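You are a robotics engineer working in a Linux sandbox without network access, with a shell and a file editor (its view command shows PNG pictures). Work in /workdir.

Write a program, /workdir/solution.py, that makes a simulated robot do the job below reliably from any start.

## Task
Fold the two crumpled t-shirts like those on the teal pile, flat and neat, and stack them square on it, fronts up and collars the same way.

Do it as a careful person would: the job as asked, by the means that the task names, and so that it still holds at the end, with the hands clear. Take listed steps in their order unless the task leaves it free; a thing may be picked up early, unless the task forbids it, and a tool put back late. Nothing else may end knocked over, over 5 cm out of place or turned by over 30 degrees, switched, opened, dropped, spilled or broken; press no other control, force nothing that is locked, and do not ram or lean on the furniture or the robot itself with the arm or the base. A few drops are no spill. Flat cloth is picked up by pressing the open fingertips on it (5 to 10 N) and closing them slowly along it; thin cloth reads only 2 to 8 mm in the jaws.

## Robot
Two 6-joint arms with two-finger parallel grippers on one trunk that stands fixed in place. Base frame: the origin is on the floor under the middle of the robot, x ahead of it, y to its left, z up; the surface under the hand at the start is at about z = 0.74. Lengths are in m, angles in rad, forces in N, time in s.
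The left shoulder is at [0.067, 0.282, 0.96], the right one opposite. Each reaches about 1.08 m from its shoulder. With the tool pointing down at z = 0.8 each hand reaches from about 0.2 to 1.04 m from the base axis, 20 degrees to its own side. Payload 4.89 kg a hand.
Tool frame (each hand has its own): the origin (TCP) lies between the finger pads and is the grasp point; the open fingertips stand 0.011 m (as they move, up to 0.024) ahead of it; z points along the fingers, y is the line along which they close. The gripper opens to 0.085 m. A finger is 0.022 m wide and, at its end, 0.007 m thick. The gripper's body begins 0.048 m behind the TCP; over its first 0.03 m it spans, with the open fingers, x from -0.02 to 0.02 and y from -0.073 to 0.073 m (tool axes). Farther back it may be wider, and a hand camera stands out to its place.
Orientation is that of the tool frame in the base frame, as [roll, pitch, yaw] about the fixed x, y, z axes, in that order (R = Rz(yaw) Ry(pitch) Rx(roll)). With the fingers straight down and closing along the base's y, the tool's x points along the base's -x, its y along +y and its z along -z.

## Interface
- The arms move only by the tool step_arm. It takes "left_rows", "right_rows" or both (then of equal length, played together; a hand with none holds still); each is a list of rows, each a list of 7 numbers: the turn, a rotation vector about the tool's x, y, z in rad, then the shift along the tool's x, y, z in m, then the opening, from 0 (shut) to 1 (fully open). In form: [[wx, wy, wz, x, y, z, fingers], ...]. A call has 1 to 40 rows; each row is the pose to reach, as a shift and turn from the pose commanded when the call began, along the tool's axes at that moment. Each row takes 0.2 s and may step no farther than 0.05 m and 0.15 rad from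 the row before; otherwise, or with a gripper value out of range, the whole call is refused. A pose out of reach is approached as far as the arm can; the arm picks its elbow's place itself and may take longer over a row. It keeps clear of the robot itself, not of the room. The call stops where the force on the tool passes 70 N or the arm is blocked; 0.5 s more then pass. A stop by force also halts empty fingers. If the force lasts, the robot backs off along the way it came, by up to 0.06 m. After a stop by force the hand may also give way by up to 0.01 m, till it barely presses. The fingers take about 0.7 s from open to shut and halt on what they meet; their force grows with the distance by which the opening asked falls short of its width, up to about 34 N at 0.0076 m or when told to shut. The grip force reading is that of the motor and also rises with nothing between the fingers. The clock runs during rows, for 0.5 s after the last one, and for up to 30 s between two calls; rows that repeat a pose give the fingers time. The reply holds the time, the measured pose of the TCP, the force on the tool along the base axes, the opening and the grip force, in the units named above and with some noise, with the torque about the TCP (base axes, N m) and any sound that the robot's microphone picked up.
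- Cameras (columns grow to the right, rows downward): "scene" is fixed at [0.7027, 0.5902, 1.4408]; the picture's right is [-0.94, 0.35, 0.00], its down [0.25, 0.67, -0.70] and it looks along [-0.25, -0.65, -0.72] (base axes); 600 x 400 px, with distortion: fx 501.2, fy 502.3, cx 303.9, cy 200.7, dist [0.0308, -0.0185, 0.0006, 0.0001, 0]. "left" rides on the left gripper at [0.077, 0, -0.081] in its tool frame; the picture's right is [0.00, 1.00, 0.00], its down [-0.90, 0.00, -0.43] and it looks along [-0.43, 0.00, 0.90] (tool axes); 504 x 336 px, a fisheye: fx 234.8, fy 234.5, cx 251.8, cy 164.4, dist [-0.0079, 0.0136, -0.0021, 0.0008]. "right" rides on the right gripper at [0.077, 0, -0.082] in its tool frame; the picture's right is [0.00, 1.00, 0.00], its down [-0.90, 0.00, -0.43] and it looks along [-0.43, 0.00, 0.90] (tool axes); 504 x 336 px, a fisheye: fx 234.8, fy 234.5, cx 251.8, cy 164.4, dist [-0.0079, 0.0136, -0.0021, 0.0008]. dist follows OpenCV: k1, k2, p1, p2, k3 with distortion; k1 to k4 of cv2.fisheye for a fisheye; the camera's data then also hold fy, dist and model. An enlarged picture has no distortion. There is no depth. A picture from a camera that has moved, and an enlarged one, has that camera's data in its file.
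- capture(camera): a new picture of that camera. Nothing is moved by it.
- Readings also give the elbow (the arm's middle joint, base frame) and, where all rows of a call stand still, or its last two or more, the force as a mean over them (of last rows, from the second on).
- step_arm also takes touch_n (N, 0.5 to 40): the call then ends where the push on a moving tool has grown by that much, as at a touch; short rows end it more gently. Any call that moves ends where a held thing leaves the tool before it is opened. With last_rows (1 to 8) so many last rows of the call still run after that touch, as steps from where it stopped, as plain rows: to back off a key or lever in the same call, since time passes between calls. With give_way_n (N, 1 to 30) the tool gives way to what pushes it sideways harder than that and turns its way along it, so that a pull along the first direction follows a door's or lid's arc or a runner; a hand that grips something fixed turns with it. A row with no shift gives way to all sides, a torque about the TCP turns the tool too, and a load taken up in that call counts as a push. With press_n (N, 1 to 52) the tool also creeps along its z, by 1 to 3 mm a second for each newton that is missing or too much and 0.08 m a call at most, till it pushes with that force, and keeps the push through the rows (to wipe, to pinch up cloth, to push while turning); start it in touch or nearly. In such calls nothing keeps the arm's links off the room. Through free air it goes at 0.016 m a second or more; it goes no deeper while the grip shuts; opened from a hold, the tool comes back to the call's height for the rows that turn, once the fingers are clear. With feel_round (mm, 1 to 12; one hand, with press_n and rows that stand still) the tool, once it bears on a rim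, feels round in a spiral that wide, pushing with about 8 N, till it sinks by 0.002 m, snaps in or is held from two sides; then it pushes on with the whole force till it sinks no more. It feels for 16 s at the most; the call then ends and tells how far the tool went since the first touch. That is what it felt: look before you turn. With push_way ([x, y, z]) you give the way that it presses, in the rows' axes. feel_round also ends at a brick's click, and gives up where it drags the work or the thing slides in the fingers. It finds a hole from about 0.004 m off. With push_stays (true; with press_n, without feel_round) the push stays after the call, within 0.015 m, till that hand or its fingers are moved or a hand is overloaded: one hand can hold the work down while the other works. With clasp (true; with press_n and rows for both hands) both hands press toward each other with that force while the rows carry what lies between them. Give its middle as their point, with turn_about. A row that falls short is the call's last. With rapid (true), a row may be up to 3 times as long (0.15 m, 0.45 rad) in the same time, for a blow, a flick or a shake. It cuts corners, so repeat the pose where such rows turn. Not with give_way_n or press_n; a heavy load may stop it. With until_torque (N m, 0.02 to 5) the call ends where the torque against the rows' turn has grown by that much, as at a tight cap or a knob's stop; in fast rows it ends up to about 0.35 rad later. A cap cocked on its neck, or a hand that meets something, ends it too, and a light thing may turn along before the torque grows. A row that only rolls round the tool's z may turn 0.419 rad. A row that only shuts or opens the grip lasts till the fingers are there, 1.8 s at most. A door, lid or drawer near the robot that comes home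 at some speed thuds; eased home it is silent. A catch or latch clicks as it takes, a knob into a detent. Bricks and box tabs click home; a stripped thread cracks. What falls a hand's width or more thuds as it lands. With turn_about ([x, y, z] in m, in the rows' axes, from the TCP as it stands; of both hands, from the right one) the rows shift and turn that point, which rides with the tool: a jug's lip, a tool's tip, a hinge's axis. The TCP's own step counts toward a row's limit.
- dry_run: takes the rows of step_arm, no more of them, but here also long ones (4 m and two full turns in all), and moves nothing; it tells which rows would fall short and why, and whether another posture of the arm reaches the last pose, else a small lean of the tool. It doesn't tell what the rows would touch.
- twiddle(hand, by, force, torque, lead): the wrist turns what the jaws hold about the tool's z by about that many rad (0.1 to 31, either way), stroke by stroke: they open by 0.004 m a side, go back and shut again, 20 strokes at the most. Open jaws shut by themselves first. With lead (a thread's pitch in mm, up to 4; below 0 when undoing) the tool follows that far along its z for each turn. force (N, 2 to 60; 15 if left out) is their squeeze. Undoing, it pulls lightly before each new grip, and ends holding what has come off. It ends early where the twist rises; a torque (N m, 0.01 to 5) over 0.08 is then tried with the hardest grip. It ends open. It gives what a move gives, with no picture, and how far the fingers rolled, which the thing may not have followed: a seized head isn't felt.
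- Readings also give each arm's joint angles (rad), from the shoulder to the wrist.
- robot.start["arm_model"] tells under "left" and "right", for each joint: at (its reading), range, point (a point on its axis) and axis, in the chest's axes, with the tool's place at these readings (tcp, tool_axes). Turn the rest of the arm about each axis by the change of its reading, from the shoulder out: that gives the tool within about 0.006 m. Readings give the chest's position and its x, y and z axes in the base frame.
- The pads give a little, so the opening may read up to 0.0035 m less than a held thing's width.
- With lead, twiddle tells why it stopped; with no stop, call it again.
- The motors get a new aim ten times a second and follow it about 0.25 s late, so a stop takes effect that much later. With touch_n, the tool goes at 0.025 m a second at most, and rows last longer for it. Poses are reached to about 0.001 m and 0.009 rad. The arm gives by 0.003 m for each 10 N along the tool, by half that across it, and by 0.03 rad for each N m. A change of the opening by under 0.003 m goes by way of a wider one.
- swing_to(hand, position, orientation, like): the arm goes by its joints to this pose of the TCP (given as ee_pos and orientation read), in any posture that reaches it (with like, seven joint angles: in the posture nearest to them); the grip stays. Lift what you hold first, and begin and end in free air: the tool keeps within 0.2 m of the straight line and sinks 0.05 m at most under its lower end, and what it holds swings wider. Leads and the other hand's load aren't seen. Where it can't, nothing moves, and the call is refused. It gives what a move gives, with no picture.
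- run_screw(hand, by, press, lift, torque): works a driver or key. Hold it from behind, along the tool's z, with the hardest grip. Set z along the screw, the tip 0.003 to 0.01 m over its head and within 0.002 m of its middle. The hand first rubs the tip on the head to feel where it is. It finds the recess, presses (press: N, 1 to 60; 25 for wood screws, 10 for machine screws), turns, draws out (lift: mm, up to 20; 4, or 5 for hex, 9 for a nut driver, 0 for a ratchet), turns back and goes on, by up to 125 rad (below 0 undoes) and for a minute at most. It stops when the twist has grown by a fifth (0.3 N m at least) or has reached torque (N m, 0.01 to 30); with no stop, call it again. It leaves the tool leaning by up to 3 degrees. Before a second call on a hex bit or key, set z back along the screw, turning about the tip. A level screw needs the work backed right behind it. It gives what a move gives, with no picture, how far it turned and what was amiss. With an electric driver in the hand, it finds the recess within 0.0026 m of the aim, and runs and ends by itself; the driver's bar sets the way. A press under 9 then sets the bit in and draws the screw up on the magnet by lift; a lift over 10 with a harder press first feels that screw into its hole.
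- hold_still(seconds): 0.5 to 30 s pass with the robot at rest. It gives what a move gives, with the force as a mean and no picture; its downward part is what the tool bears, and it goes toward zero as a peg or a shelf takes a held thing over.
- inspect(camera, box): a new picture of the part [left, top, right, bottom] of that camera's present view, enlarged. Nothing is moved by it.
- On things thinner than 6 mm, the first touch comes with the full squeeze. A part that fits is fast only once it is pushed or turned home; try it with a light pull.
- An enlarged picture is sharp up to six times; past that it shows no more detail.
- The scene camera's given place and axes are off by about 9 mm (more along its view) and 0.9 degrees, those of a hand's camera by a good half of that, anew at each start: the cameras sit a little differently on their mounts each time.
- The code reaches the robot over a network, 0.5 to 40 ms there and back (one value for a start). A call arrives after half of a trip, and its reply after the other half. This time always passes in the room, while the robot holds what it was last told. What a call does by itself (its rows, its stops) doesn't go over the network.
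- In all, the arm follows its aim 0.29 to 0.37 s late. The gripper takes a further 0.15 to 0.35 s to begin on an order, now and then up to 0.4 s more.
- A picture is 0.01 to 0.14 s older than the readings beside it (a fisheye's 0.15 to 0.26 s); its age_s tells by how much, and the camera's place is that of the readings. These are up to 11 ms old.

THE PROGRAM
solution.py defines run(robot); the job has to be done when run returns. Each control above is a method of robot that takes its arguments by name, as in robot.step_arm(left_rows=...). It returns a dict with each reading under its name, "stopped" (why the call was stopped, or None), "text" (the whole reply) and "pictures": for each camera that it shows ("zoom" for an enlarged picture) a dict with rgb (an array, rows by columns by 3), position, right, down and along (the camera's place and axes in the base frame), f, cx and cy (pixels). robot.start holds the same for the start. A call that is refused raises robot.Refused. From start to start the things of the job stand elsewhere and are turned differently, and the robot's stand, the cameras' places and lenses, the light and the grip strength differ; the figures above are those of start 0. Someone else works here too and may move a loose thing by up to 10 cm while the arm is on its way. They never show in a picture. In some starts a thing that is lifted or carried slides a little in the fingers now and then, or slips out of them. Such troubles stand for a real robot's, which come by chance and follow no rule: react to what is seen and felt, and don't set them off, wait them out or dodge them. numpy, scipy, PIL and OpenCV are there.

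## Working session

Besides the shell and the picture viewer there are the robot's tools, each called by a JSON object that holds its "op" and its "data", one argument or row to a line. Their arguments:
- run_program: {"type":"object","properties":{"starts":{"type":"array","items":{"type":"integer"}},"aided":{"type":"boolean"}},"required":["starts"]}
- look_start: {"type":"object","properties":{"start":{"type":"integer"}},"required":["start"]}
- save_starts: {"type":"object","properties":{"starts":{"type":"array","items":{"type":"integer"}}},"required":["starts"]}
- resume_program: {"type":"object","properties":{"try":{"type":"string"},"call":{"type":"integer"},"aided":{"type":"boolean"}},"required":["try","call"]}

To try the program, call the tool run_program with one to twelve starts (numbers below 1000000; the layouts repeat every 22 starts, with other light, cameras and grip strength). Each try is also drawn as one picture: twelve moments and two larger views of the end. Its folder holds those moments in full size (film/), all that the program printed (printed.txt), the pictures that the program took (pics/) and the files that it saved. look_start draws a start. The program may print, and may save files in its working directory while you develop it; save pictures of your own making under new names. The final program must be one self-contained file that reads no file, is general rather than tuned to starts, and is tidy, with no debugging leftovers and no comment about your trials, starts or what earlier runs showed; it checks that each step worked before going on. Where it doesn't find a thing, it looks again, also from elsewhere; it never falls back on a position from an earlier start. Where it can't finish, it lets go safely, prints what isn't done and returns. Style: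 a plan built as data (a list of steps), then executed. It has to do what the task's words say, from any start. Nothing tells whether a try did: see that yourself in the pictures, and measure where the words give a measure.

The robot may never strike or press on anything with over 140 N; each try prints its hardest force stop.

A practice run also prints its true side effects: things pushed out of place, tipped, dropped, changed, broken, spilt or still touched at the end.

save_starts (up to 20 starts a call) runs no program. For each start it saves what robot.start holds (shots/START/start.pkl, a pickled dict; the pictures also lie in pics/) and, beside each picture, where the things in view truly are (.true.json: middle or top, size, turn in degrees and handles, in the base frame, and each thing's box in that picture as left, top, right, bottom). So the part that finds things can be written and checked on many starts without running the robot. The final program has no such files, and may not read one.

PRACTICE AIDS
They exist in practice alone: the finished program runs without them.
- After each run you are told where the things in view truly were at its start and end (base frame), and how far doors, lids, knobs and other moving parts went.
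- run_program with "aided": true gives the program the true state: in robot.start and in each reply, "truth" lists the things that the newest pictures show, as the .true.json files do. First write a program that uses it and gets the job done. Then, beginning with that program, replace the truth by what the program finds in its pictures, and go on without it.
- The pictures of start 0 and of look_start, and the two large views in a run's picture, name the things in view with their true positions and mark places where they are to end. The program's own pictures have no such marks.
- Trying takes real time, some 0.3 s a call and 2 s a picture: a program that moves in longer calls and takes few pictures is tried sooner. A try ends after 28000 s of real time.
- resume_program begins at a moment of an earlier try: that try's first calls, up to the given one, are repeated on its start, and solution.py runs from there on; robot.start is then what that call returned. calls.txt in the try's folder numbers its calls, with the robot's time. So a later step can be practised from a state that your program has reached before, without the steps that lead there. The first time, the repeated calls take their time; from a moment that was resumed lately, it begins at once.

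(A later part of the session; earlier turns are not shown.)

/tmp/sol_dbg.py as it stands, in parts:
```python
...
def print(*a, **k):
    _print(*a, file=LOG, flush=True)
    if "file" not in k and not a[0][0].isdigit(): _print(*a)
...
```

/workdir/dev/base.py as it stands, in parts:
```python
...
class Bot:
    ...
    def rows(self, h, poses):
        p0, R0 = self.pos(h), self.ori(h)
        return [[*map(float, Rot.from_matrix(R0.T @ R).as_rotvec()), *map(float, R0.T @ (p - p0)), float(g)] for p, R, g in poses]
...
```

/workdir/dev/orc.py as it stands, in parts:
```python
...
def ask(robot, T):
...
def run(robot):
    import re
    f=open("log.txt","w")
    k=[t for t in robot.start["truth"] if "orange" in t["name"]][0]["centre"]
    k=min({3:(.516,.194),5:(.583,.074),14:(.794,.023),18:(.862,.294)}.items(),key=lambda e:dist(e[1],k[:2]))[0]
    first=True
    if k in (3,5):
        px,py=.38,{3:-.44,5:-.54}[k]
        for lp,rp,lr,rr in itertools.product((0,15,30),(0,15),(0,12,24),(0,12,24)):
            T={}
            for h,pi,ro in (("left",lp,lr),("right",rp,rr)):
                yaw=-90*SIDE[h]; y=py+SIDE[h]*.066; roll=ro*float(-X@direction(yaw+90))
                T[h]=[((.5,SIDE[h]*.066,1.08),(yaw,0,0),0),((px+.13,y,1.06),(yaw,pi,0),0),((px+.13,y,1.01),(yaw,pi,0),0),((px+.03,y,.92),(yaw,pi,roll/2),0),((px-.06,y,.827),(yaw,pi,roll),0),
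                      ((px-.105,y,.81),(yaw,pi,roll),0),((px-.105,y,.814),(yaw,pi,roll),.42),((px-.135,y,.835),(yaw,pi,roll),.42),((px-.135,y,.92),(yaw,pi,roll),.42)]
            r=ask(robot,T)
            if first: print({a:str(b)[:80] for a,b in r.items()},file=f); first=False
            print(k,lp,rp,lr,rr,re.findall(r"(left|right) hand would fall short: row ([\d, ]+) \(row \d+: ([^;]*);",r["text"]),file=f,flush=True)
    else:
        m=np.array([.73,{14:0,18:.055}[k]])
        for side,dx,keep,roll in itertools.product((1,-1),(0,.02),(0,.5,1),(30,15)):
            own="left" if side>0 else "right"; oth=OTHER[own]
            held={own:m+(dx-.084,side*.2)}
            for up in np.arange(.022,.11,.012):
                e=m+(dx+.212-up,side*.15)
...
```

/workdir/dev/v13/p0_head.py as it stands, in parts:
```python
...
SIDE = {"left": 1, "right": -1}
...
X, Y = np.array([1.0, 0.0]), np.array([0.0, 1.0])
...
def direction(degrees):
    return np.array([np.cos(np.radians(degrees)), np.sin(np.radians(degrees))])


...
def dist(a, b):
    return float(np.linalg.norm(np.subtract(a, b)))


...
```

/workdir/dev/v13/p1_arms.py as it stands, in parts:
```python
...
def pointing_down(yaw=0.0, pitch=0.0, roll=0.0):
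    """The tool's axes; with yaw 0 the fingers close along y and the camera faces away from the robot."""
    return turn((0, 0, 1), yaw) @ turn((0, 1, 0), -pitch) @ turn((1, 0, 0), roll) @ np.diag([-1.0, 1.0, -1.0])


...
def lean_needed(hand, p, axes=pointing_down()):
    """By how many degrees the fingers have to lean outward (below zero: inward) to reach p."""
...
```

{"op": "run_program", "data": {
  "starts": [3,5,14,18],
  "aided": true
}}

```text
start 3: the program ran to its end; ended at 1 s after 54 calls; force stops 0; side effects: none; picture: runs/015_start3/film.png
truly, at the start (base frame, m): orange t-shirt middle [0.516, 0.194, 0.774], its own corners (two of the hem, then the upper outer ends) [[0.437, 0.164, 0.742], [0.504, 0.195, 0.741], [0.58, 0.105, 0.741], [0.444, 0.245, 0.741]], the middle of its top edge [0.597, 0.191, 0.745], 18% lying open; green t-shirt middle [0.59, -0.167, 0.778], its own corners (two of the hem, then the upper outer ends) [[0.583, -0.213, 0.741], [0.565, -0.162, 0.742], [0.603, -0.081, 0.749], [0.641, -0.22, 0.741]], the middle of its top edge [0.576, -0.139, 0.813], 16% lying open; folded class t-shirt middle [0.38, -0.44, 0.771], turned -89.0 degrees; folded class t-shirt middle [0.39, -0.436, 0.75], turned -91.0 degrees
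truly, at the end (base frame, m): orange t-shirt middle [0.516, 0.194, 0.774], its own corners (two of the hem, then the upper outer ends) [[0.437, 0.164, 0.742], [0.504, 0.195, 0.741], [0.58, 0.105, 0.741], [0.444, 0.245, 0.741]], the middle of its top edge [0.597, 0.191, 0.745], 18% lying open; green t-shirt middle [0.59, -0.167, 0.778], its own corners (two of the hem, then the upper outer ends) [[0.583, -0.213, 0.741], [0.565, -0.162, 0.742], [0.603, -0.081, 0.749], [0.641, -0.22, 0.741]], the middle of its top edge [0.576, -0.139, 0.813], 16% lying open; folded class t-shirt middle [0.38, -0.44, 0.771], turned -89.0 degrees; folded class t-shirt middle [0.39, -0.436, 0.75], turned -91.0 degrees

start 5: the program ran to its end; ended at 1 s after 54 calls; force stops 0; side effects: none; picture: runs/015_start5/film.png
truly, at the start (base frame, m): orange t-shirt middle [0.583, 0.074, 0.774], its own corners (two of the hem, then the upper outer ends) [[0.499, 0.078, 0.742], [0.572, 0.08, 0.741], [0.607, -0.033, 0.741], [0.537, 0.149, 0.741]], the middle of its top edge [0.657, 0.04, 0.745], 18% lying open; green t-shirt middle [0.495, -0.251, 0.778], its own corners (two of the hem, then the upper outer ends) [[0.477, -0.294, 0.741], [0.472, -0.241, 0.742], [0.528, -0.171, 0.749], [0.532, -0.314, 0.741]], the middle of its top edge [0.488, -0.22, 0.813], 17% lying open
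truly, at the end (base frame, m): orange t-shirt middle [0.583, 0.074, 0.774], its own corners (two of the hem, then the upper outer ends) [[0.499, 0.078, 0.742], [0.572, 0.08, 0.741], [0.607, -0.033, 0.741], [0.537, 0.149, 0.741]], the middle of its top edge [0.657, 0.04, 0.745], 18% lying open; green t-shirt middle [0.495, -0.251, 0.778], its own corners (two of the hem, then the upper outer ends) [[0.477, -0.294, 0.741], [0.472, -0.241, 0.742], [0.528, -0.171, 0.749], [0.532, -0.314, 0.741]], the middle of its top edge [0.488, -0.22, 0.813], 17% lying open

start 14: the program ran to its end; ended at 1 s after 24 calls; force stops 0; side effects: none; picture: runs/015_start14/film.png
truly, at the start (base frame, m): orange t-shirt middle [0.794, 0.023, 0.774], its own corners (two of the hem, then the upper outer ends) [[0.709, 0.022, 0.742], [0.782, 0.028, 0.741], [0.823, -0.083, 0.741], [0.744, 0.096, 0.741]], the middle of its top edge [0.869, -0.008, 0.745], 19% lying open; green t-shirt middle [0.879, -0.287, 0.778], its own corners (two of the hem, then the upper outer ends) [[0.858, -0.329, 0.741], [0.856, -0.276, 0.742], [0.917, -0.21, 0.749], [0.911, -0.353, 0.741]], the middle of its top edge [0.873, -0.256, 0.813], 17% lying open; folded class t-shirt middle [0.68, -0.539, 0.771], turned -89.0 degrees; folded class t-shirt middle [0.69, -0.535, 0.75], turned -91.0 degrees
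truly, at the end (base frame, m): orange t-shirt middle [0.794, 0.023, 0.774], its own corners (two of the hem, then the upper outer ends) [[0.709, 0.022, 0.742], [0.782, 0.028, 0.741], [0.823, -0.083, 0.741], [0.744, 0.096, 0.741]], the middle of its top edge [0.869, -0.008, 0.745], 19% lying open; green t-shirt middle [0.879, -0.287, 0.778], its own corners (two of the hem, then the upper outer ends) [[0.858, -0.329, 0.741], [0.856, -0.276, 0.742], [0.917, -0.21, 0.749], [0.911, -0.353, 0.741]], the middle of its top edge [0.873, -0.256, 0.813], 17% lying open; folded class t-shirt middle [0.68, -0.539, 0.771], turned -89.0 degrees; folded class t-shirt middle [0.69, -0.535, 0.75], turned -91.0 degrees

start 18: the program ran to its end; ended at 1 s after 24 calls; force stops 0; side effects: none; picture: runs/015_start18/film.png
truly, at the start (base frame, m): orange t-shirt middle [0.862, 0.294, 0.774], its own corners (two of the hem, then the upper outer ends) [[0.779, 0.311, 0.742], [0.852, 0.301, 0.741], [0.869, 0.185, 0.741], [0.828, 0.376, 0.741]], the middle of its top edge [0.93, 0.249, 0.745], 18% lying open; green t-shirt middle [0.897, -0.099, 0.778], its own corners (two of the hem, then the upper outer ends) [[0.893, -0.145, 0.741], [0.871, -0.096, 0.742], [0.904, -0.013, 0.749], [0.951, -0.148, 0.741]], the middle of its top edge [0.88, -0.072, 0.813], 17% lying open; folded class t-shirt middle [0.68, -0.34, 0.771], turned -89.0 degrees; folded class t-shirt middle [0.69, -0.336, 0.75], turned -91.0 degrees
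truly, at the end (base frame, m): orange t-shirt middle [0.862, 0.294, 0.774], its own corners (two of the hem, then the upper outer ends) [[0.779, 0.311, 0.742], [0.852, 0.301, 0.741], [0.869, 0.185, 0.741], [0.828, 0.376, 0.741]], the middle of its top edge [0.93, 0.249, 0.745], 18% lying open; green t-shirt middle [0.897, -0.099, 0.778], its own corners (two of the hem, then the upper outer ends) [[0.893, -0.145, 0.741], [0.871, -0.096, 0.742], [0.904, -0.013, 0.749], [0.951, -0.148, 0.741]], the middle of its top edge [0.88, -0.072, 0.813], 17% lying open; folded class t-shirt middle [0.68, -0.34, 0.771], turned -89.0 degrees; folded class t-shirt middle [0.69, -0.336, 0.75], turned -91.0 degrees
```

```bash
cd /workdir; for s in 3 5 14 18; do sed -e "s/the arm would meet the other arm/M/g; s/[(),']//g" runs/015_start$s/log.txt | cut -c1-110 | paste - - | expand -t 70; done; head -1 runs/015_start3/log.txt
```

```text
{stopped: None text: left hand would fall short: row 6 7 row 6: M; s left hand would fall short: row 6 7 row 6                              3 0 0 0 0 [left 6 7 M right 6 7 M]
3 0 0 0 12 [left 5 6 7 8 9 M right 8 9 M]                             3 0 0 0 24 [left 5 6 7 8 9 M]
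3 0 0 12 0 [left 6 M right 6 M]                                       3 0 0 12 12 [left 6 7 8 M right 8 M]
3 0 0 12 24 [left 6 7 8 9 M]                                          3 0 0 24 0 [left 6 7 8 M right 8 M]
3 0 0 24 12 [left 8 9 M right 8 9 M]                                  3 0 0 24 24 [left 8 9 M right 8 9 M]
3 0 15 0 0 []                                                         3 0 15 0 12 [left 6 7 M right 6 7 M]
3 0 15 0 24 [left 6 M right 6 M]                                      3 0 15 12 0 [left 6 7 M right 6 7 M]
3 0 15 12 12 [left 6 7 M right 6 7 M]                                 3 0 15 12 24 [left 6 7 8 M right 8 M]
3 0 15 24 0 [left 6 7 8 M right 6 7 8 M]                              3 0 15 24 12 [left 6 7 8 M right 8 M]
3 0 15 24 24 [left 8 9 M right 8 9 M]                                 3 15 0 0 0 [left 6 7 M right 6 7 M]
3 15 0 0 12 [left 6 7 M right 6 7 M]                                  3 15 0 0 24 [left 6 7 8 M right 6 7 8 M]
3 15 0 12 0 [left 6 7 M right 6 7 M]                                  3 15 0 12 12 [left 6 7 8 M right 8 M]
3 15 0 12 24 [left 8 9 M right 8 9 M]                                 3 15 0 24 0 [left 6 7 8 M right 8 M]
3 15 0 24 12 [left 8 9 M right 8 9 M]                                 3 15 0 24 24 [left 8 9 M right 8 9 M]
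3 15 15 0 0 []                                                        3 15 15 0 12 [left 6 7 M right 6 7 M]
3 15 15 0 24 [left 6 7 M right 6 7 M]                                 3 15 15 12 0 [left 6 7 M right 6 7 M]
3 15 15 12 12 [left 6 M right 6 M]                                    3 15 15 12 24 [left 6 7 8 M right 8 M]
3 15 15 24 0 [left 6 7 8 M right 6 7 8 M]                             3 15 15 24 12 [left 6 7 8 M right 8 M]
3 15 15 24 24 [left 8 9 M right 8 9 M]                                3 30 0 0 0 [left 6 7 M right 6 7 M]
3 30 0 0 12 [left 6 7 M right 6 7 M]                                  3 30 0 0 24 [left 6 7 8 M right 6 7 8 M]
3 30 0 12 0 [left 6 M right 6 M]                                      3 30 0 12 12 [left 6 7 8 M right 8 M]
3 30 0 12 24 [left 8 9 M right 8 9 M]                                 3 30 0 24 0 [left 6 7 8 M right 8 M]
3 30 0 24 12 [left 8 9 M right 8 9 M]                                 3 30 0 24 24 [left 8 9 M right 8 9 M]
3 30 15 0 0 [left 5 6 M right 6 M]                                    3 30 15 0 12 [left 6 7 M right 6 7 M]
3 30 15 0 24 [left 6 7 M right 6 7 M]                                 3 30 15 12 0 [left 6 7 M right 6 7 M]
3 30 15 12 12 [left 6 7 8 M right 6 7 8 M]                            3 30 15 12 24 [left 6 7 8 M right 8 M]
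3 30 15 24 0 [left 6 7 8 9 M]                                         3 30 15 24 12 [left 7 8 M right 8 M]
3 30 15 24 24 [left 8 9 M right 8 9 M]                                
{stopped: None text: left hand would fall short: row 5 6 row 5: M; s left hand would fall short: row 5 6 row 5                              5 0 0 0 0 [left 5 6 M right 5 6 M]
5 0 0 0 12 [left 5 6 M right 5 6 M]                                   5 0 0 0 24 [left 5 6 M right 5 6 M]
5 0 0 12 0 [left 6 7 M right 6 7 M]                                   5 0 0 12 12 [left 6 M right 6 M]
5 0 0 12 24 [left 6 7 8 M right 6 7 8 M]                              5 0 0 24 0 [left 8 M right 8 M]
5 0 0 24 12 [left 9 M right 9 M]                                      5 0 0 24 24 []
5 0 15 0 0 [left 5 6 7 8 9 M right 8 9 M]                             5 0 15 0 12 [left 5 6 M right 5 6 M]
5 0 15 0 24 [left 5 6 M right 5 6 M]                                  5 0 15 12 0 [left 6 7 8 9 M right 8 9 M]
5 0 15 12 12 [left 6 7 8 M right 8 M]                                 5 0 15 12 24 [left 6 7 M right 6 7 M]
5 0 15 24 0 [left 6 7 8 M right 8 M]                                  5 0 15 24 12 [left 8 9 M right 8 9 M]
5 0 15 24 24 []                                                       5 15 0 0 0 [left 5 6 M right 5 6 M]
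5 15 0 0 12 [left 5 6 M right 6 M]                                    5 15 0 0 24 [left 5 6 M right 6 M]
5 15 0 12 0 [left 6 7 8 M right 6 7 8 M]                              5 15 0 12 12 [left 6 7 8 9 M right 8 9 M]
5 15 0 12 24 [left 6 7 8 M right 8 M]                                 5 15 0 24 0 [left 8 9 M right 8 9 M]
5 15 0 24 12 [left 8 9 M right 9 M]                                   5 15 0 24 24 []
5 15 15 0 0 [left 5 6 7 8 9 M right 8 9 M]                            5 15 15 0 12 [left 5 6 7 8 M right 6 7 8 M]
5 15 15 0 24 [left 5 6 7 M right 6 7 M]                               5 15 15 12 0 [left 6 7 M right 6 7 M]
5 15 15 12 12 [left 6 7 8 M right 6 7 8 M]                            5 15 15 12 24 [left 6 7 8 9 M right 8 9 M]
5 15 15 24 0 [left 7 8 M right 8 M]                                   5 15 15 24 12 [left 8 9 M right 8 9 M]
5 15 15 24 24 []                                                      5 30 0 0 0 [left 6 7 8 M right 6 7 8 M]
5 30 0 0 12 [left 6 7 8 M right 6 7 8 M]                              5 30 0 0 24 [left 6 7 8 M right 6 7 8 M]
5 30 0 12 0 [left 6 M right 6 M]                                      5 30 0 12 12 [left 7 8 M right 8 M]
5 30 0 12 24 [left 8 9 M right 8 9 M]                                 5 30 0 24 0 []
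5 30 0 24 12 [left 8 M right 8 M]                                     5 30 0 24 24 [left 8 9 M right 9 M]
5 30 15 0 0 [left 6 M right 6 M]                                      5 30 15 0 12 [left 6 7 8 9 M right 8 9 M]
5 30 15 0 24 [left 6 7 8 9 M right 8 9 M]                             5 30 15 12 0 [left 6 7 M right 6 7 M]
5 30 15 12 12 [left 6 7 8 M right 6 7 8 M]                            5 30 15 12 24 [left 8 9 M right 8 9 M]
5 30 15 24 0 [left 6 7 8 M right 8 M]                                 5 30 15 24 12 [left 8 9 M right 8 9 M]
5 30 15 24 24 [left 8 9 M right 8 9 M]                                
14 1 0 0 30 35 0.034 []                                               14 1 0 0 15 35 0.034 []
14 1 0 0.5 30 35 0.034 []                                             14 1 0 0.5 15 35 0.034 []
14 1 0 1 30 35 0.034 [left 11 M right 11 12 M]                        14 1 0 1 15 35 0.034 []
14 1 0.02 0 30 35 0.058 [left 8 14 M right 14 M]                      14 1 0.02 0 15 35 0.058 [left 8 9 14 M right 14 M]
14 1 0.02 0.5 30 35 0.058 []                                          14 1 0.02 0.5 15 35 0.058 []
14 1 0.02 1 30 35 0.058 []                                            14 1 0.02 1 15 35 0.058 []
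14 -1 0 0 30 35 0.034 []                                              14 -1 0 0 15 35 0.034 []
14 -1 0 0.5 30 35 0.034 []                                            14 -1 0 0.5 15 35 0.034 []
14 -1 0 1 30 35 0.034 []                                              14 -1 0 1 15 35 0.034 []
14 -1 0.02 0 30 35 0.058 [left 14 M right 8 9 14 M]                   14 -1 0.02 0 15 35 0.058 [left 14 M right 8 9 14 M]
14 -1 0.02 0.5 30 35 0.058 []                                         14 -1 0.02 0.5 15 35 0.058 []
14 -1 0.02 1 30 35 0.058 []                                           14 -1 0.02 1 15 35 0.058 []
18 1 0 0 30 35 0.07 [left 8 14 M right 14 M]                          18 1 0 0 15 35 0.07 [left 8 9 10 14 M right 14 M]
18 1 0 0.5 30 35 0.07 []                                              18 1 0 0.5 15 35 0.07 []
18 1 0 1 30 35 0.07 []                                                18 1 0 1 15 35 0.07 []
18 1 0.02 0 30 35 0.094 [left 6 7 8 9 10 11 14 M right 14 M]          18 1 0.02 0 15 35 0.094 [left 6 7 8 9 10 11 12 13 14 M right 14 M]
18 1 0.02 0.5 30 35 0.094 []                                          18 1 0.02 0.5 15 35 0.094 [left 8 M]
18 1 0.02 1 30 35 0.094 []                                            18 1 0.02 1 15 35 0.094 []
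18 -1 0 0 30 25 0.022 []                                              18 -1 0 0 15 25 0.022 []
18 -1 0 0.5 30 25 0.022 [left 12 M]                                   18 -1 0 0.5 15 25 0.022 []
18 -1 0 1 30 25 0.022 [left 11 12 M right 11 12 M]                    18 -1 0 1 15 25 0.022 []
18 -1 0.02 0 30 30 0.022 []                                           18 -1 0.02 0 15 30 0.022 []
18 -1 0.02 0.5 30 30 0.022 []                                         18 -1 0.02 0.5 15 30 0.022 []
18 -1 0.02 1 30 30 0.022 [left 11 12 M right 11 12 M]                 18 -1 0.02 1 15 30 0.022 []
{'stopped': 'None', 'text': 'left hand would fall short: row 6, 7 (row 6: the arm would meet the other arm; s', 'left hand would fall short': 'row 6, 7 (row 6: the arm would meet the other arm; short by 0.044 m and 0.0 rad;', 'right hand would fall short': 'row 6, 7 (row 6: the arm would meet the other arm; short by 0.034 m and 0.087 ra', 'truth': "[{'name': 'orange t-shirt', 'centre': [0.516, 0.194, 0.774], 'corners': [[0.422,", 'pictures': '{}'}
```

```bash
cd /workdir && python3 - <<'E'
s=open('dev/orc.py').read()
a=s.index('    k=[t for t'); 
s=s[:a]+'''    k=[t for t in robot.start["truth"] if "orange" in t["name"]][0]["centre"]
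    k=min({0:(.516,.194),1:(.583,.074),2:(.794,.023),3:(.862,.294)}.items(),key=lambda e:dist(e[1],k[:2]))[0]
    px,py=.38,(-.44,-.54)[k%2]; top=(.042,.066)[k//2]+.74
    for lp,rp,lr,rr in itertools.product((15,28,40),(-15,-28,-40),(-10,0,10,20),(0,10,20)):
        if lp+rp<0: continue
        T={}
        for h,pi,ro in (("left",lp,lr),("right",rp,rr)):
            yaw=-90*SIDE[h]; y=py+SIDE[h]*.066; roll=ro*float(-X@direction(yaw+90))
            T[h]=[((.5,SIDE[h]*.066,1.08),(yaw,0,0),0),((px+.13,y,top+.27),(yaw,pi,0),0),((px+.13,y,top+.225),(yaw,pi,0),0),((px+.03,y,top+.135),(yaw,pi,roll/2),0),((px-.06,y,top+.045),(yaw,pi,roll),0),
                  ((px-.105,y,top+.028),(yaw,pi,roll),0),((px-.105,y,top+.032),(yaw,pi,roll),.42),((px-.125,y,top+.05),(yaw,pi,roll),.42),((px-.125,y,top+.11),(yaw,pi,roll),.42)]
        r=ask(robot,T)
        print(k,lp,rp,lr,rr,"lean",round(lean_needed("right",np.array(T["right"][5][0]),pointing_down(*T["right"][5][1]))),re.findall(r"(left|right) hand would fall short: row (\\d+)[\\d, ]* \\(row \\d+: ([^;]*);",r["text"]),file=f,flush=True)
'''
open('dev/orc2.py','w').write(s)
E
cat dev/p0_head.py dev/p1_arms.py dev/orc2.py > solution.py; python3 -c "import runpy; runpy.run_path('solution.py')"
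```

```text
(no output)
```

{"op": "run_program", "data": {
  "starts": [3,5,14,18],
  "aided": true
}}

```text
start 3: the program ran to its end; ended at 2 s after 72 calls; force stops 0; side effects: none; picture: runs/016_start3/film.png
truly, at the start (base frame, m): orange t-shirt middle [0.516, 0.194, 0.774], its own corners (two of the hem, then the upper outer ends) [[0.437, 0.164, 0.742], [0.504, 0.195, 0.741], [0.58, 0.105, 0.741], [0.444, 0.245, 0.741]], the middle of its top edge [0.597, 0.191, 0.745], 18% lying open; green t-shirt middle [0.59, -0.167, 0.778], its own corners (two of the hem, then the upper outer ends) [[0.583, -0.213, 0.741], [0.565, -0.162, 0.742], [0.603, -0.081, 0.749], [0.641, -0.22, 0.741]], the middle of its top edge [0.576, -0.139, 0.813], 16% lying open; folded class t-shirt middle [0.38, -0.44, 0.771], turned -89.0 degrees; folded class t-shirt middle [0.39, -0.436, 0.75], turned -91.0 degrees
truly, at the end (base frame, m): orange t-shirt middle [0.516, 0.194, 0.774], its own corners (two of the hem, then the upper outer ends) [[0.437, 0.164, 0.742], [0.504, 0.195, 0.741], [0.58, 0.105, 0.741], [0.444, 0.245, 0.741]], the middle of its top edge [0.597, 0.191, 0.745], 18% lying open; green t-shirt middle [0.59, -0.167, 0.778], its own corners (two of the hem, then the upper outer ends) [[0.583, -0.213, 0.741], [0.565, -0.162, 0.742], [0.603, -0.081, 0.749], [0.641, -0.22, 0.741]], the middle of its top edge [0.576, -0.139, 0.813], 16% lying open; folded class t-shirt middle [0.38, -0.44, 0.771], turned -89.0 degrees; folded class t-shirt middle [0.39, -0.436, 0.75], turned -91.0 degrees

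start 5: the program ran to its end; ended at 1 s after 72 calls; force stops 0; side effects: none; picture: runs/016_start5/film.png
truly, at the start (base frame, m): orange t-shirt middle [0.583, 0.074, 0.774], its own corners (two of the hem, then the upper outer ends) [[0.499, 0.078, 0.742], [0.572, 0.08, 0.741], [0.607, -0.033, 0.741], [0.537, 0.149, 0.741]], the middle of its top edge [0.657, 0.04, 0.745], 18% lying open; green t-shirt middle [0.495, -0.251, 0.778], its own corners (two of the hem, then the upper outer ends) [[0.477, -0.294, 0.741], [0.472, -0.241, 0.742], [0.528, -0.171, 0.749], [0.532, -0.314, 0.741]], the middle of its top edge [0.488, -0.22, 0.813], 17% lying open
truly, at the end (base frame, m): orange t-shirt middle [0.583, 0.074, 0.774], its own corners (two of the hem, then the upper outer ends) [[0.499, 0.078, 0.742], [0.572, 0.08, 0.741], [0.607, -0.033, 0.741], [0.537, 0.149, 0.741]], the middle of its top edge [0.657, 0.04, 0.745], 18% lying open; green t-shirt middle [0.495, -0.251, 0.778], its own corners (two of the hem, then the upper outer ends) [[0.477, -0.294, 0.741], [0.472, -0.241, 0.742], [0.528, -0.171, 0.749], [0.532, -0.314, 0.741]], the middle of its top edge [0.488, -0.22, 0.813], 17% lying open

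start 14: the program ran to its end; ended at 1 s after 72 calls; force stops 0; side effects: none; picture: runs/016_start14/film.png
truly, at the start (base frame, m): orange t-shirt middle [0.794, 0.023, 0.774], its own corners (two of the hem, then the upper outer ends) [[0.709, 0.022, 0.742], [0.782, 0.028, 0.741], [0.823, -0.083, 0.741], [0.744, 0.096, 0.741]], the middle of its top edge [0.869, -0.008, 0.745], 19% lying open; green t-shirt middle [0.879, -0.287, 0.778], its own corners (two of the hem, then the upper outer ends) [[0.858, -0.329, 0.741], [0.856, -0.276, 0.742], [0.917, -0.21, 0.749], [0.911, -0.353, 0.741]], the middle of its top edge [0.873, -0.256, 0.813], 17% lying open; folded class t-shirt middle [0.68, -0.539, 0.771], turned -89.0 degrees; folded class t-shirt middle [0.69, -0.535, 0.75], turned -91.0 degrees
truly, at the end (base frame, m): orange t-shirt middle [0.794, 0.023, 0.774], its own corners (two of the hem, then the upper outer ends) [[0.709, 0.022, 0.742], [0.782, 0.028, 0.741], [0.823, -0.083, 0.741], [0.744, 0.096, 0.741]], the middle of its top edge [0.869, -0.008, 0.745], 19% lying open; green t-shirt middle [0.879, -0.287, 0.778], its own corners (two of the hem, then the upper outer ends) [[0.858, -0.329, 0.741], [0.856, -0.276, 0.742], [0.917, -0.21, 0.749], [0.911, -0.353, 0.741]], the middle of its top edge [0.873, -0.256, 0.813], 17% lying open; folded class t-shirt middle [0.68, -0.539, 0.771], turned -89.0 degrees; folded class t-shirt middle [0.69, -0.535, 0.75], turned -91.0 degrees

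start 18: the program ran to its end; ended at 2 s after 72 calls; force stops 0; side effects: none; picture: runs/016_start18/film.png
truly, at the start (base frame, m): orange t-shirt middle [0.862, 0.294, 0.774], its own corners (two of the hem, then the upper outer ends) [[0.779, 0.311, 0.742], [0.852, 0.301, 0.741], [0.869, 0.185, 0.741], [0.828, 0.376, 0.741]], the middle of its top edge [0.93, 0.249, 0.745], 18% lying open; green t-shirt middle [0.897, -0.099, 0.778], its own corners (two of the hem, then the upper outer ends) [[0.893, -0.145, 0.741], [0.871, -0.096, 0.742], [0.904, -0.013, 0.749], [0.951, -0.148, 0.741]], the middle of its top edge [0.88, -0.072, 0.813], 17% lying open; folded class t-shirt middle [0.68, -0.34, 0.771], turned -89.0 degrees; folded class t-shirt middle [0.69, -0.336, 0.75], turned -91.0 degrees
truly, at the end (base frame, m): orange t-shirt middle [0.862, 0.294, 0.774], its own corners (two of the hem, then the upper outer ends) [[0.779, 0.311, 0.742], [0.852, 0.301, 0.741], [0.869, 0.185, 0.741], [0.828, 0.376, 0.741]], the middle of its top edge [0.93, 0.249, 0.745], 18% lying open; green t-shirt middle [0.897, -0.099, 0.778], its own corners (two of the hem, then the upper outer ends) [[0.893, -0.145, 0.741], [0.871, -0.096, 0.742], [0.904, -0.013, 0.749], [0.951, -0.148, 0.741]], the middle of its top edge [0.88, -0.072, 0.813], 17% lying open; folded class t-shirt middle [0.68, -0.34, 0.771], turned -89.0 degrees; folded class t-shirt middle [0.69, -0.336, 0.75], turned -91.0 degrees
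```

```bash
cd /workdir; python3 - <<'E'
import re,collections
T=collections.defaultdict(dict)
for s in (3,5,14,18):
    for l in open(f'runs/016_start{s}/log.txt'):
        w=l.split(); k,lp,rp,lr,rr=map(int,w[:5]); rows=re.findall(r"'(\d+)', '([^']*)'",l)
        T[(lp,rp,lr,rr)][k]=('.' if not rows else min(r[0] for r in rows)+('' if 'other arm' in rows[0][1] else '*'))+f'({w[6]})'*(w[6]!='0')
for key,v in T.items(): print(key,*[v[k].ljust(7) for k in range(4)], end='\n' if key[3]==20 else ' | ')
E
```

```text
(15, -15, -10, 0) 6(-15)  5(-8)   5(-11)  5(-5)   | (15, -15, -10, 10) 5(-4)   4       5       5       | (15, -15, -10, 20) 6       4       6       4      
(15, -15, 0, 0) 6(-15)  5(-8)   6(-11)  5(-5)   | (15, -15, 0, 10) .(-4)   5       6       5       | (15, -15, 0, 20) 6       5       6       .      
(15, -15, 10, 0) 6(-15)  6(-8)   6(-11)  6(-5)   | (15, -15, 10, 10) 8(-4)   6       8       6       | (15, -15, 10, 20) .       5       8       5      
(15, -15, 20, 0) 8(-15)  8(-8)   .(-11)  8(-5)   | (15, -15, 20, 10) 8(-4)   .       8       .       | (15, -15, 20, 20) 9       .       8       .      
(28, -15, -10, 0) .(-15)  5(-8)   6(-11)  5(-5)   | (28, -15, -10, 10) 6(-4)   5       6       5       | (28, -15, -10, 20) 6       5       6       5      
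(28, -15, 0, 0) 6(-15)  6(-8)   6(-11)  6(-5)   | (28, -15, 0, 10) .(-4)   6       6       6       | (28, -15, 0, 20) 8       6       6       6      
(28, -15, 10, 0) 6(-15)  .(-8)   6(-11)  6(-5)   | (28, -15, 10, 10) 8(-4)   8       8       8       | (28, -15, 10, 20) 8       8       8       .      
(28, -15, 20, 0) 8(-15)  8(-8)   .(-11)  6(-5)   | (28, -15, 20, 10) 8(-4)   8       8       .       | (28, -15, 20, 20) 9       .       8       .      
(28, -28, -10, 0) 6(-22)  5(-18)  6(-17)  5(-15)  | (28, -28, -10, 10) 8(-8)   4(-8)   6(-4)   4(-4)   | (28, -28, -10, 20) 8       4       8       4      
(28, -28, 0, 0) 6(-22)  6(-18)  6(-17)  .(-15)  | (28, -28, 0, 10) 8(-8)   5(-8)   8(-4)   5(-4)   | (28, -28, 0, 20) 8       5       8       5      
(28, -28, 10, 0) 8(-22)  8(-18)  6(-17)  6(-15)  | (28, -28, 10, 10) .(-8)   8(-8)   .(-4)   9(-4)   | (28, -28, 10, 20) .       5       .       5      
(28, -28, 20, 0) 8(-22)  8(-18)  8(-17)  8(-15)  | (28, -28, 20, 10) .(-8)   .(-8)   .(-4)   .(-4)   | (28, -28, 20, 20) .       .       .       .      
(40, -15, -10, 0) .(-15)  5(-8)   6(-11)  5(-5)   | (40, -15, -10, 10) 6(-4)   5       6       5       | (40, -15, -10, 20) 6       5       6       .      
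(40, -15, 0, 0) 6(-15)  6(-8)   6(-11)  6(-5)   | (40, -15, 0, 10) 6(-4)   6       6       6       | (40, -15, 0, 20) 8       6       6       6      
(40, -15, 10, 0) 6(-15)  6(-8)   6(-11)  6(-5)   | (40, -15, 10, 10) 8(-4)   8       8       6       | (40, -15, 10, 20) .       .       8       8      
(40, -15, 20, 0) 8(-15)  8(-8)   6(-11)  6(-5)   | (40, -15, 20, 10) .(-4)   8       8       8       | (40, -15, 20, 20) 9       9       8       9      
(40, -28, -10, 0) 6(-22)  5(-18)  6(-17)  5(-15)  | (40, -28, -10, 10) 8(-8)   5(-8)   6(-4)   5(-4)   | (40, -28, -10, 20) 8       6       8       6      
(40, -28, 0, 0) 6(-22)  6(-18)  6(-17)  6(-15)  | (40, -28, 0, 10) 8(-8)   6(-8)   8(-4)   6(-4)   | (40, -28, 0, 20) 8       8       8       8      
(40, -28, 10, 0) 8(-22)  6(-18)  6(-17)  .(-15)  | (40, -28, 10, 10) .(-8)   8(-8)   .(-4)   8(-4)   | (40, -28, 10, 20) 9       .       9       .      
(40, -28, 20, 0) 8(-22)  8(-18)  8(-17)  8(-15)  | (40, -28, 20, 10) 9(-8)   8(-8)   9(-4)   8(-4)   | (40, -28, 20, 20) .       .       .       .      
(40, -40, -10, 0) 6(-28)  5(-27)  6(-23)  5(-24)  | (40, -40, -10, 10) 8(-11)  4(-16)  8(-6)   4(-12)  | (40, -40, -10, 20) 9       4       9       .      
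(40, -40, 0, 0) 8(-28)  6(-27)  8(-23)  6(-24)  | (40, -40, 0, 10) .(-11)  5(-16)  8(-6)   5(-12)  | (40, -40, 0, 20) .       4       .       4      
(40, -40, 10, 0) 8(-28)  8(-27)  8(-23)  6(-24)  | (40, -40, 10, 10) .(-11)  8(-16)  .(-6)   9(-12)  | (40, -40, 10, 20) .       5       .       5      
(40, -40, 20, 0) 8(-28)  8(-27)  .(-23)  8(-24)  | (40, -40, 20, 10) .(-11)  .(-16)  .(-6)   .(-12)  | (40, -40, 20, 20) .       .       .       9      
```

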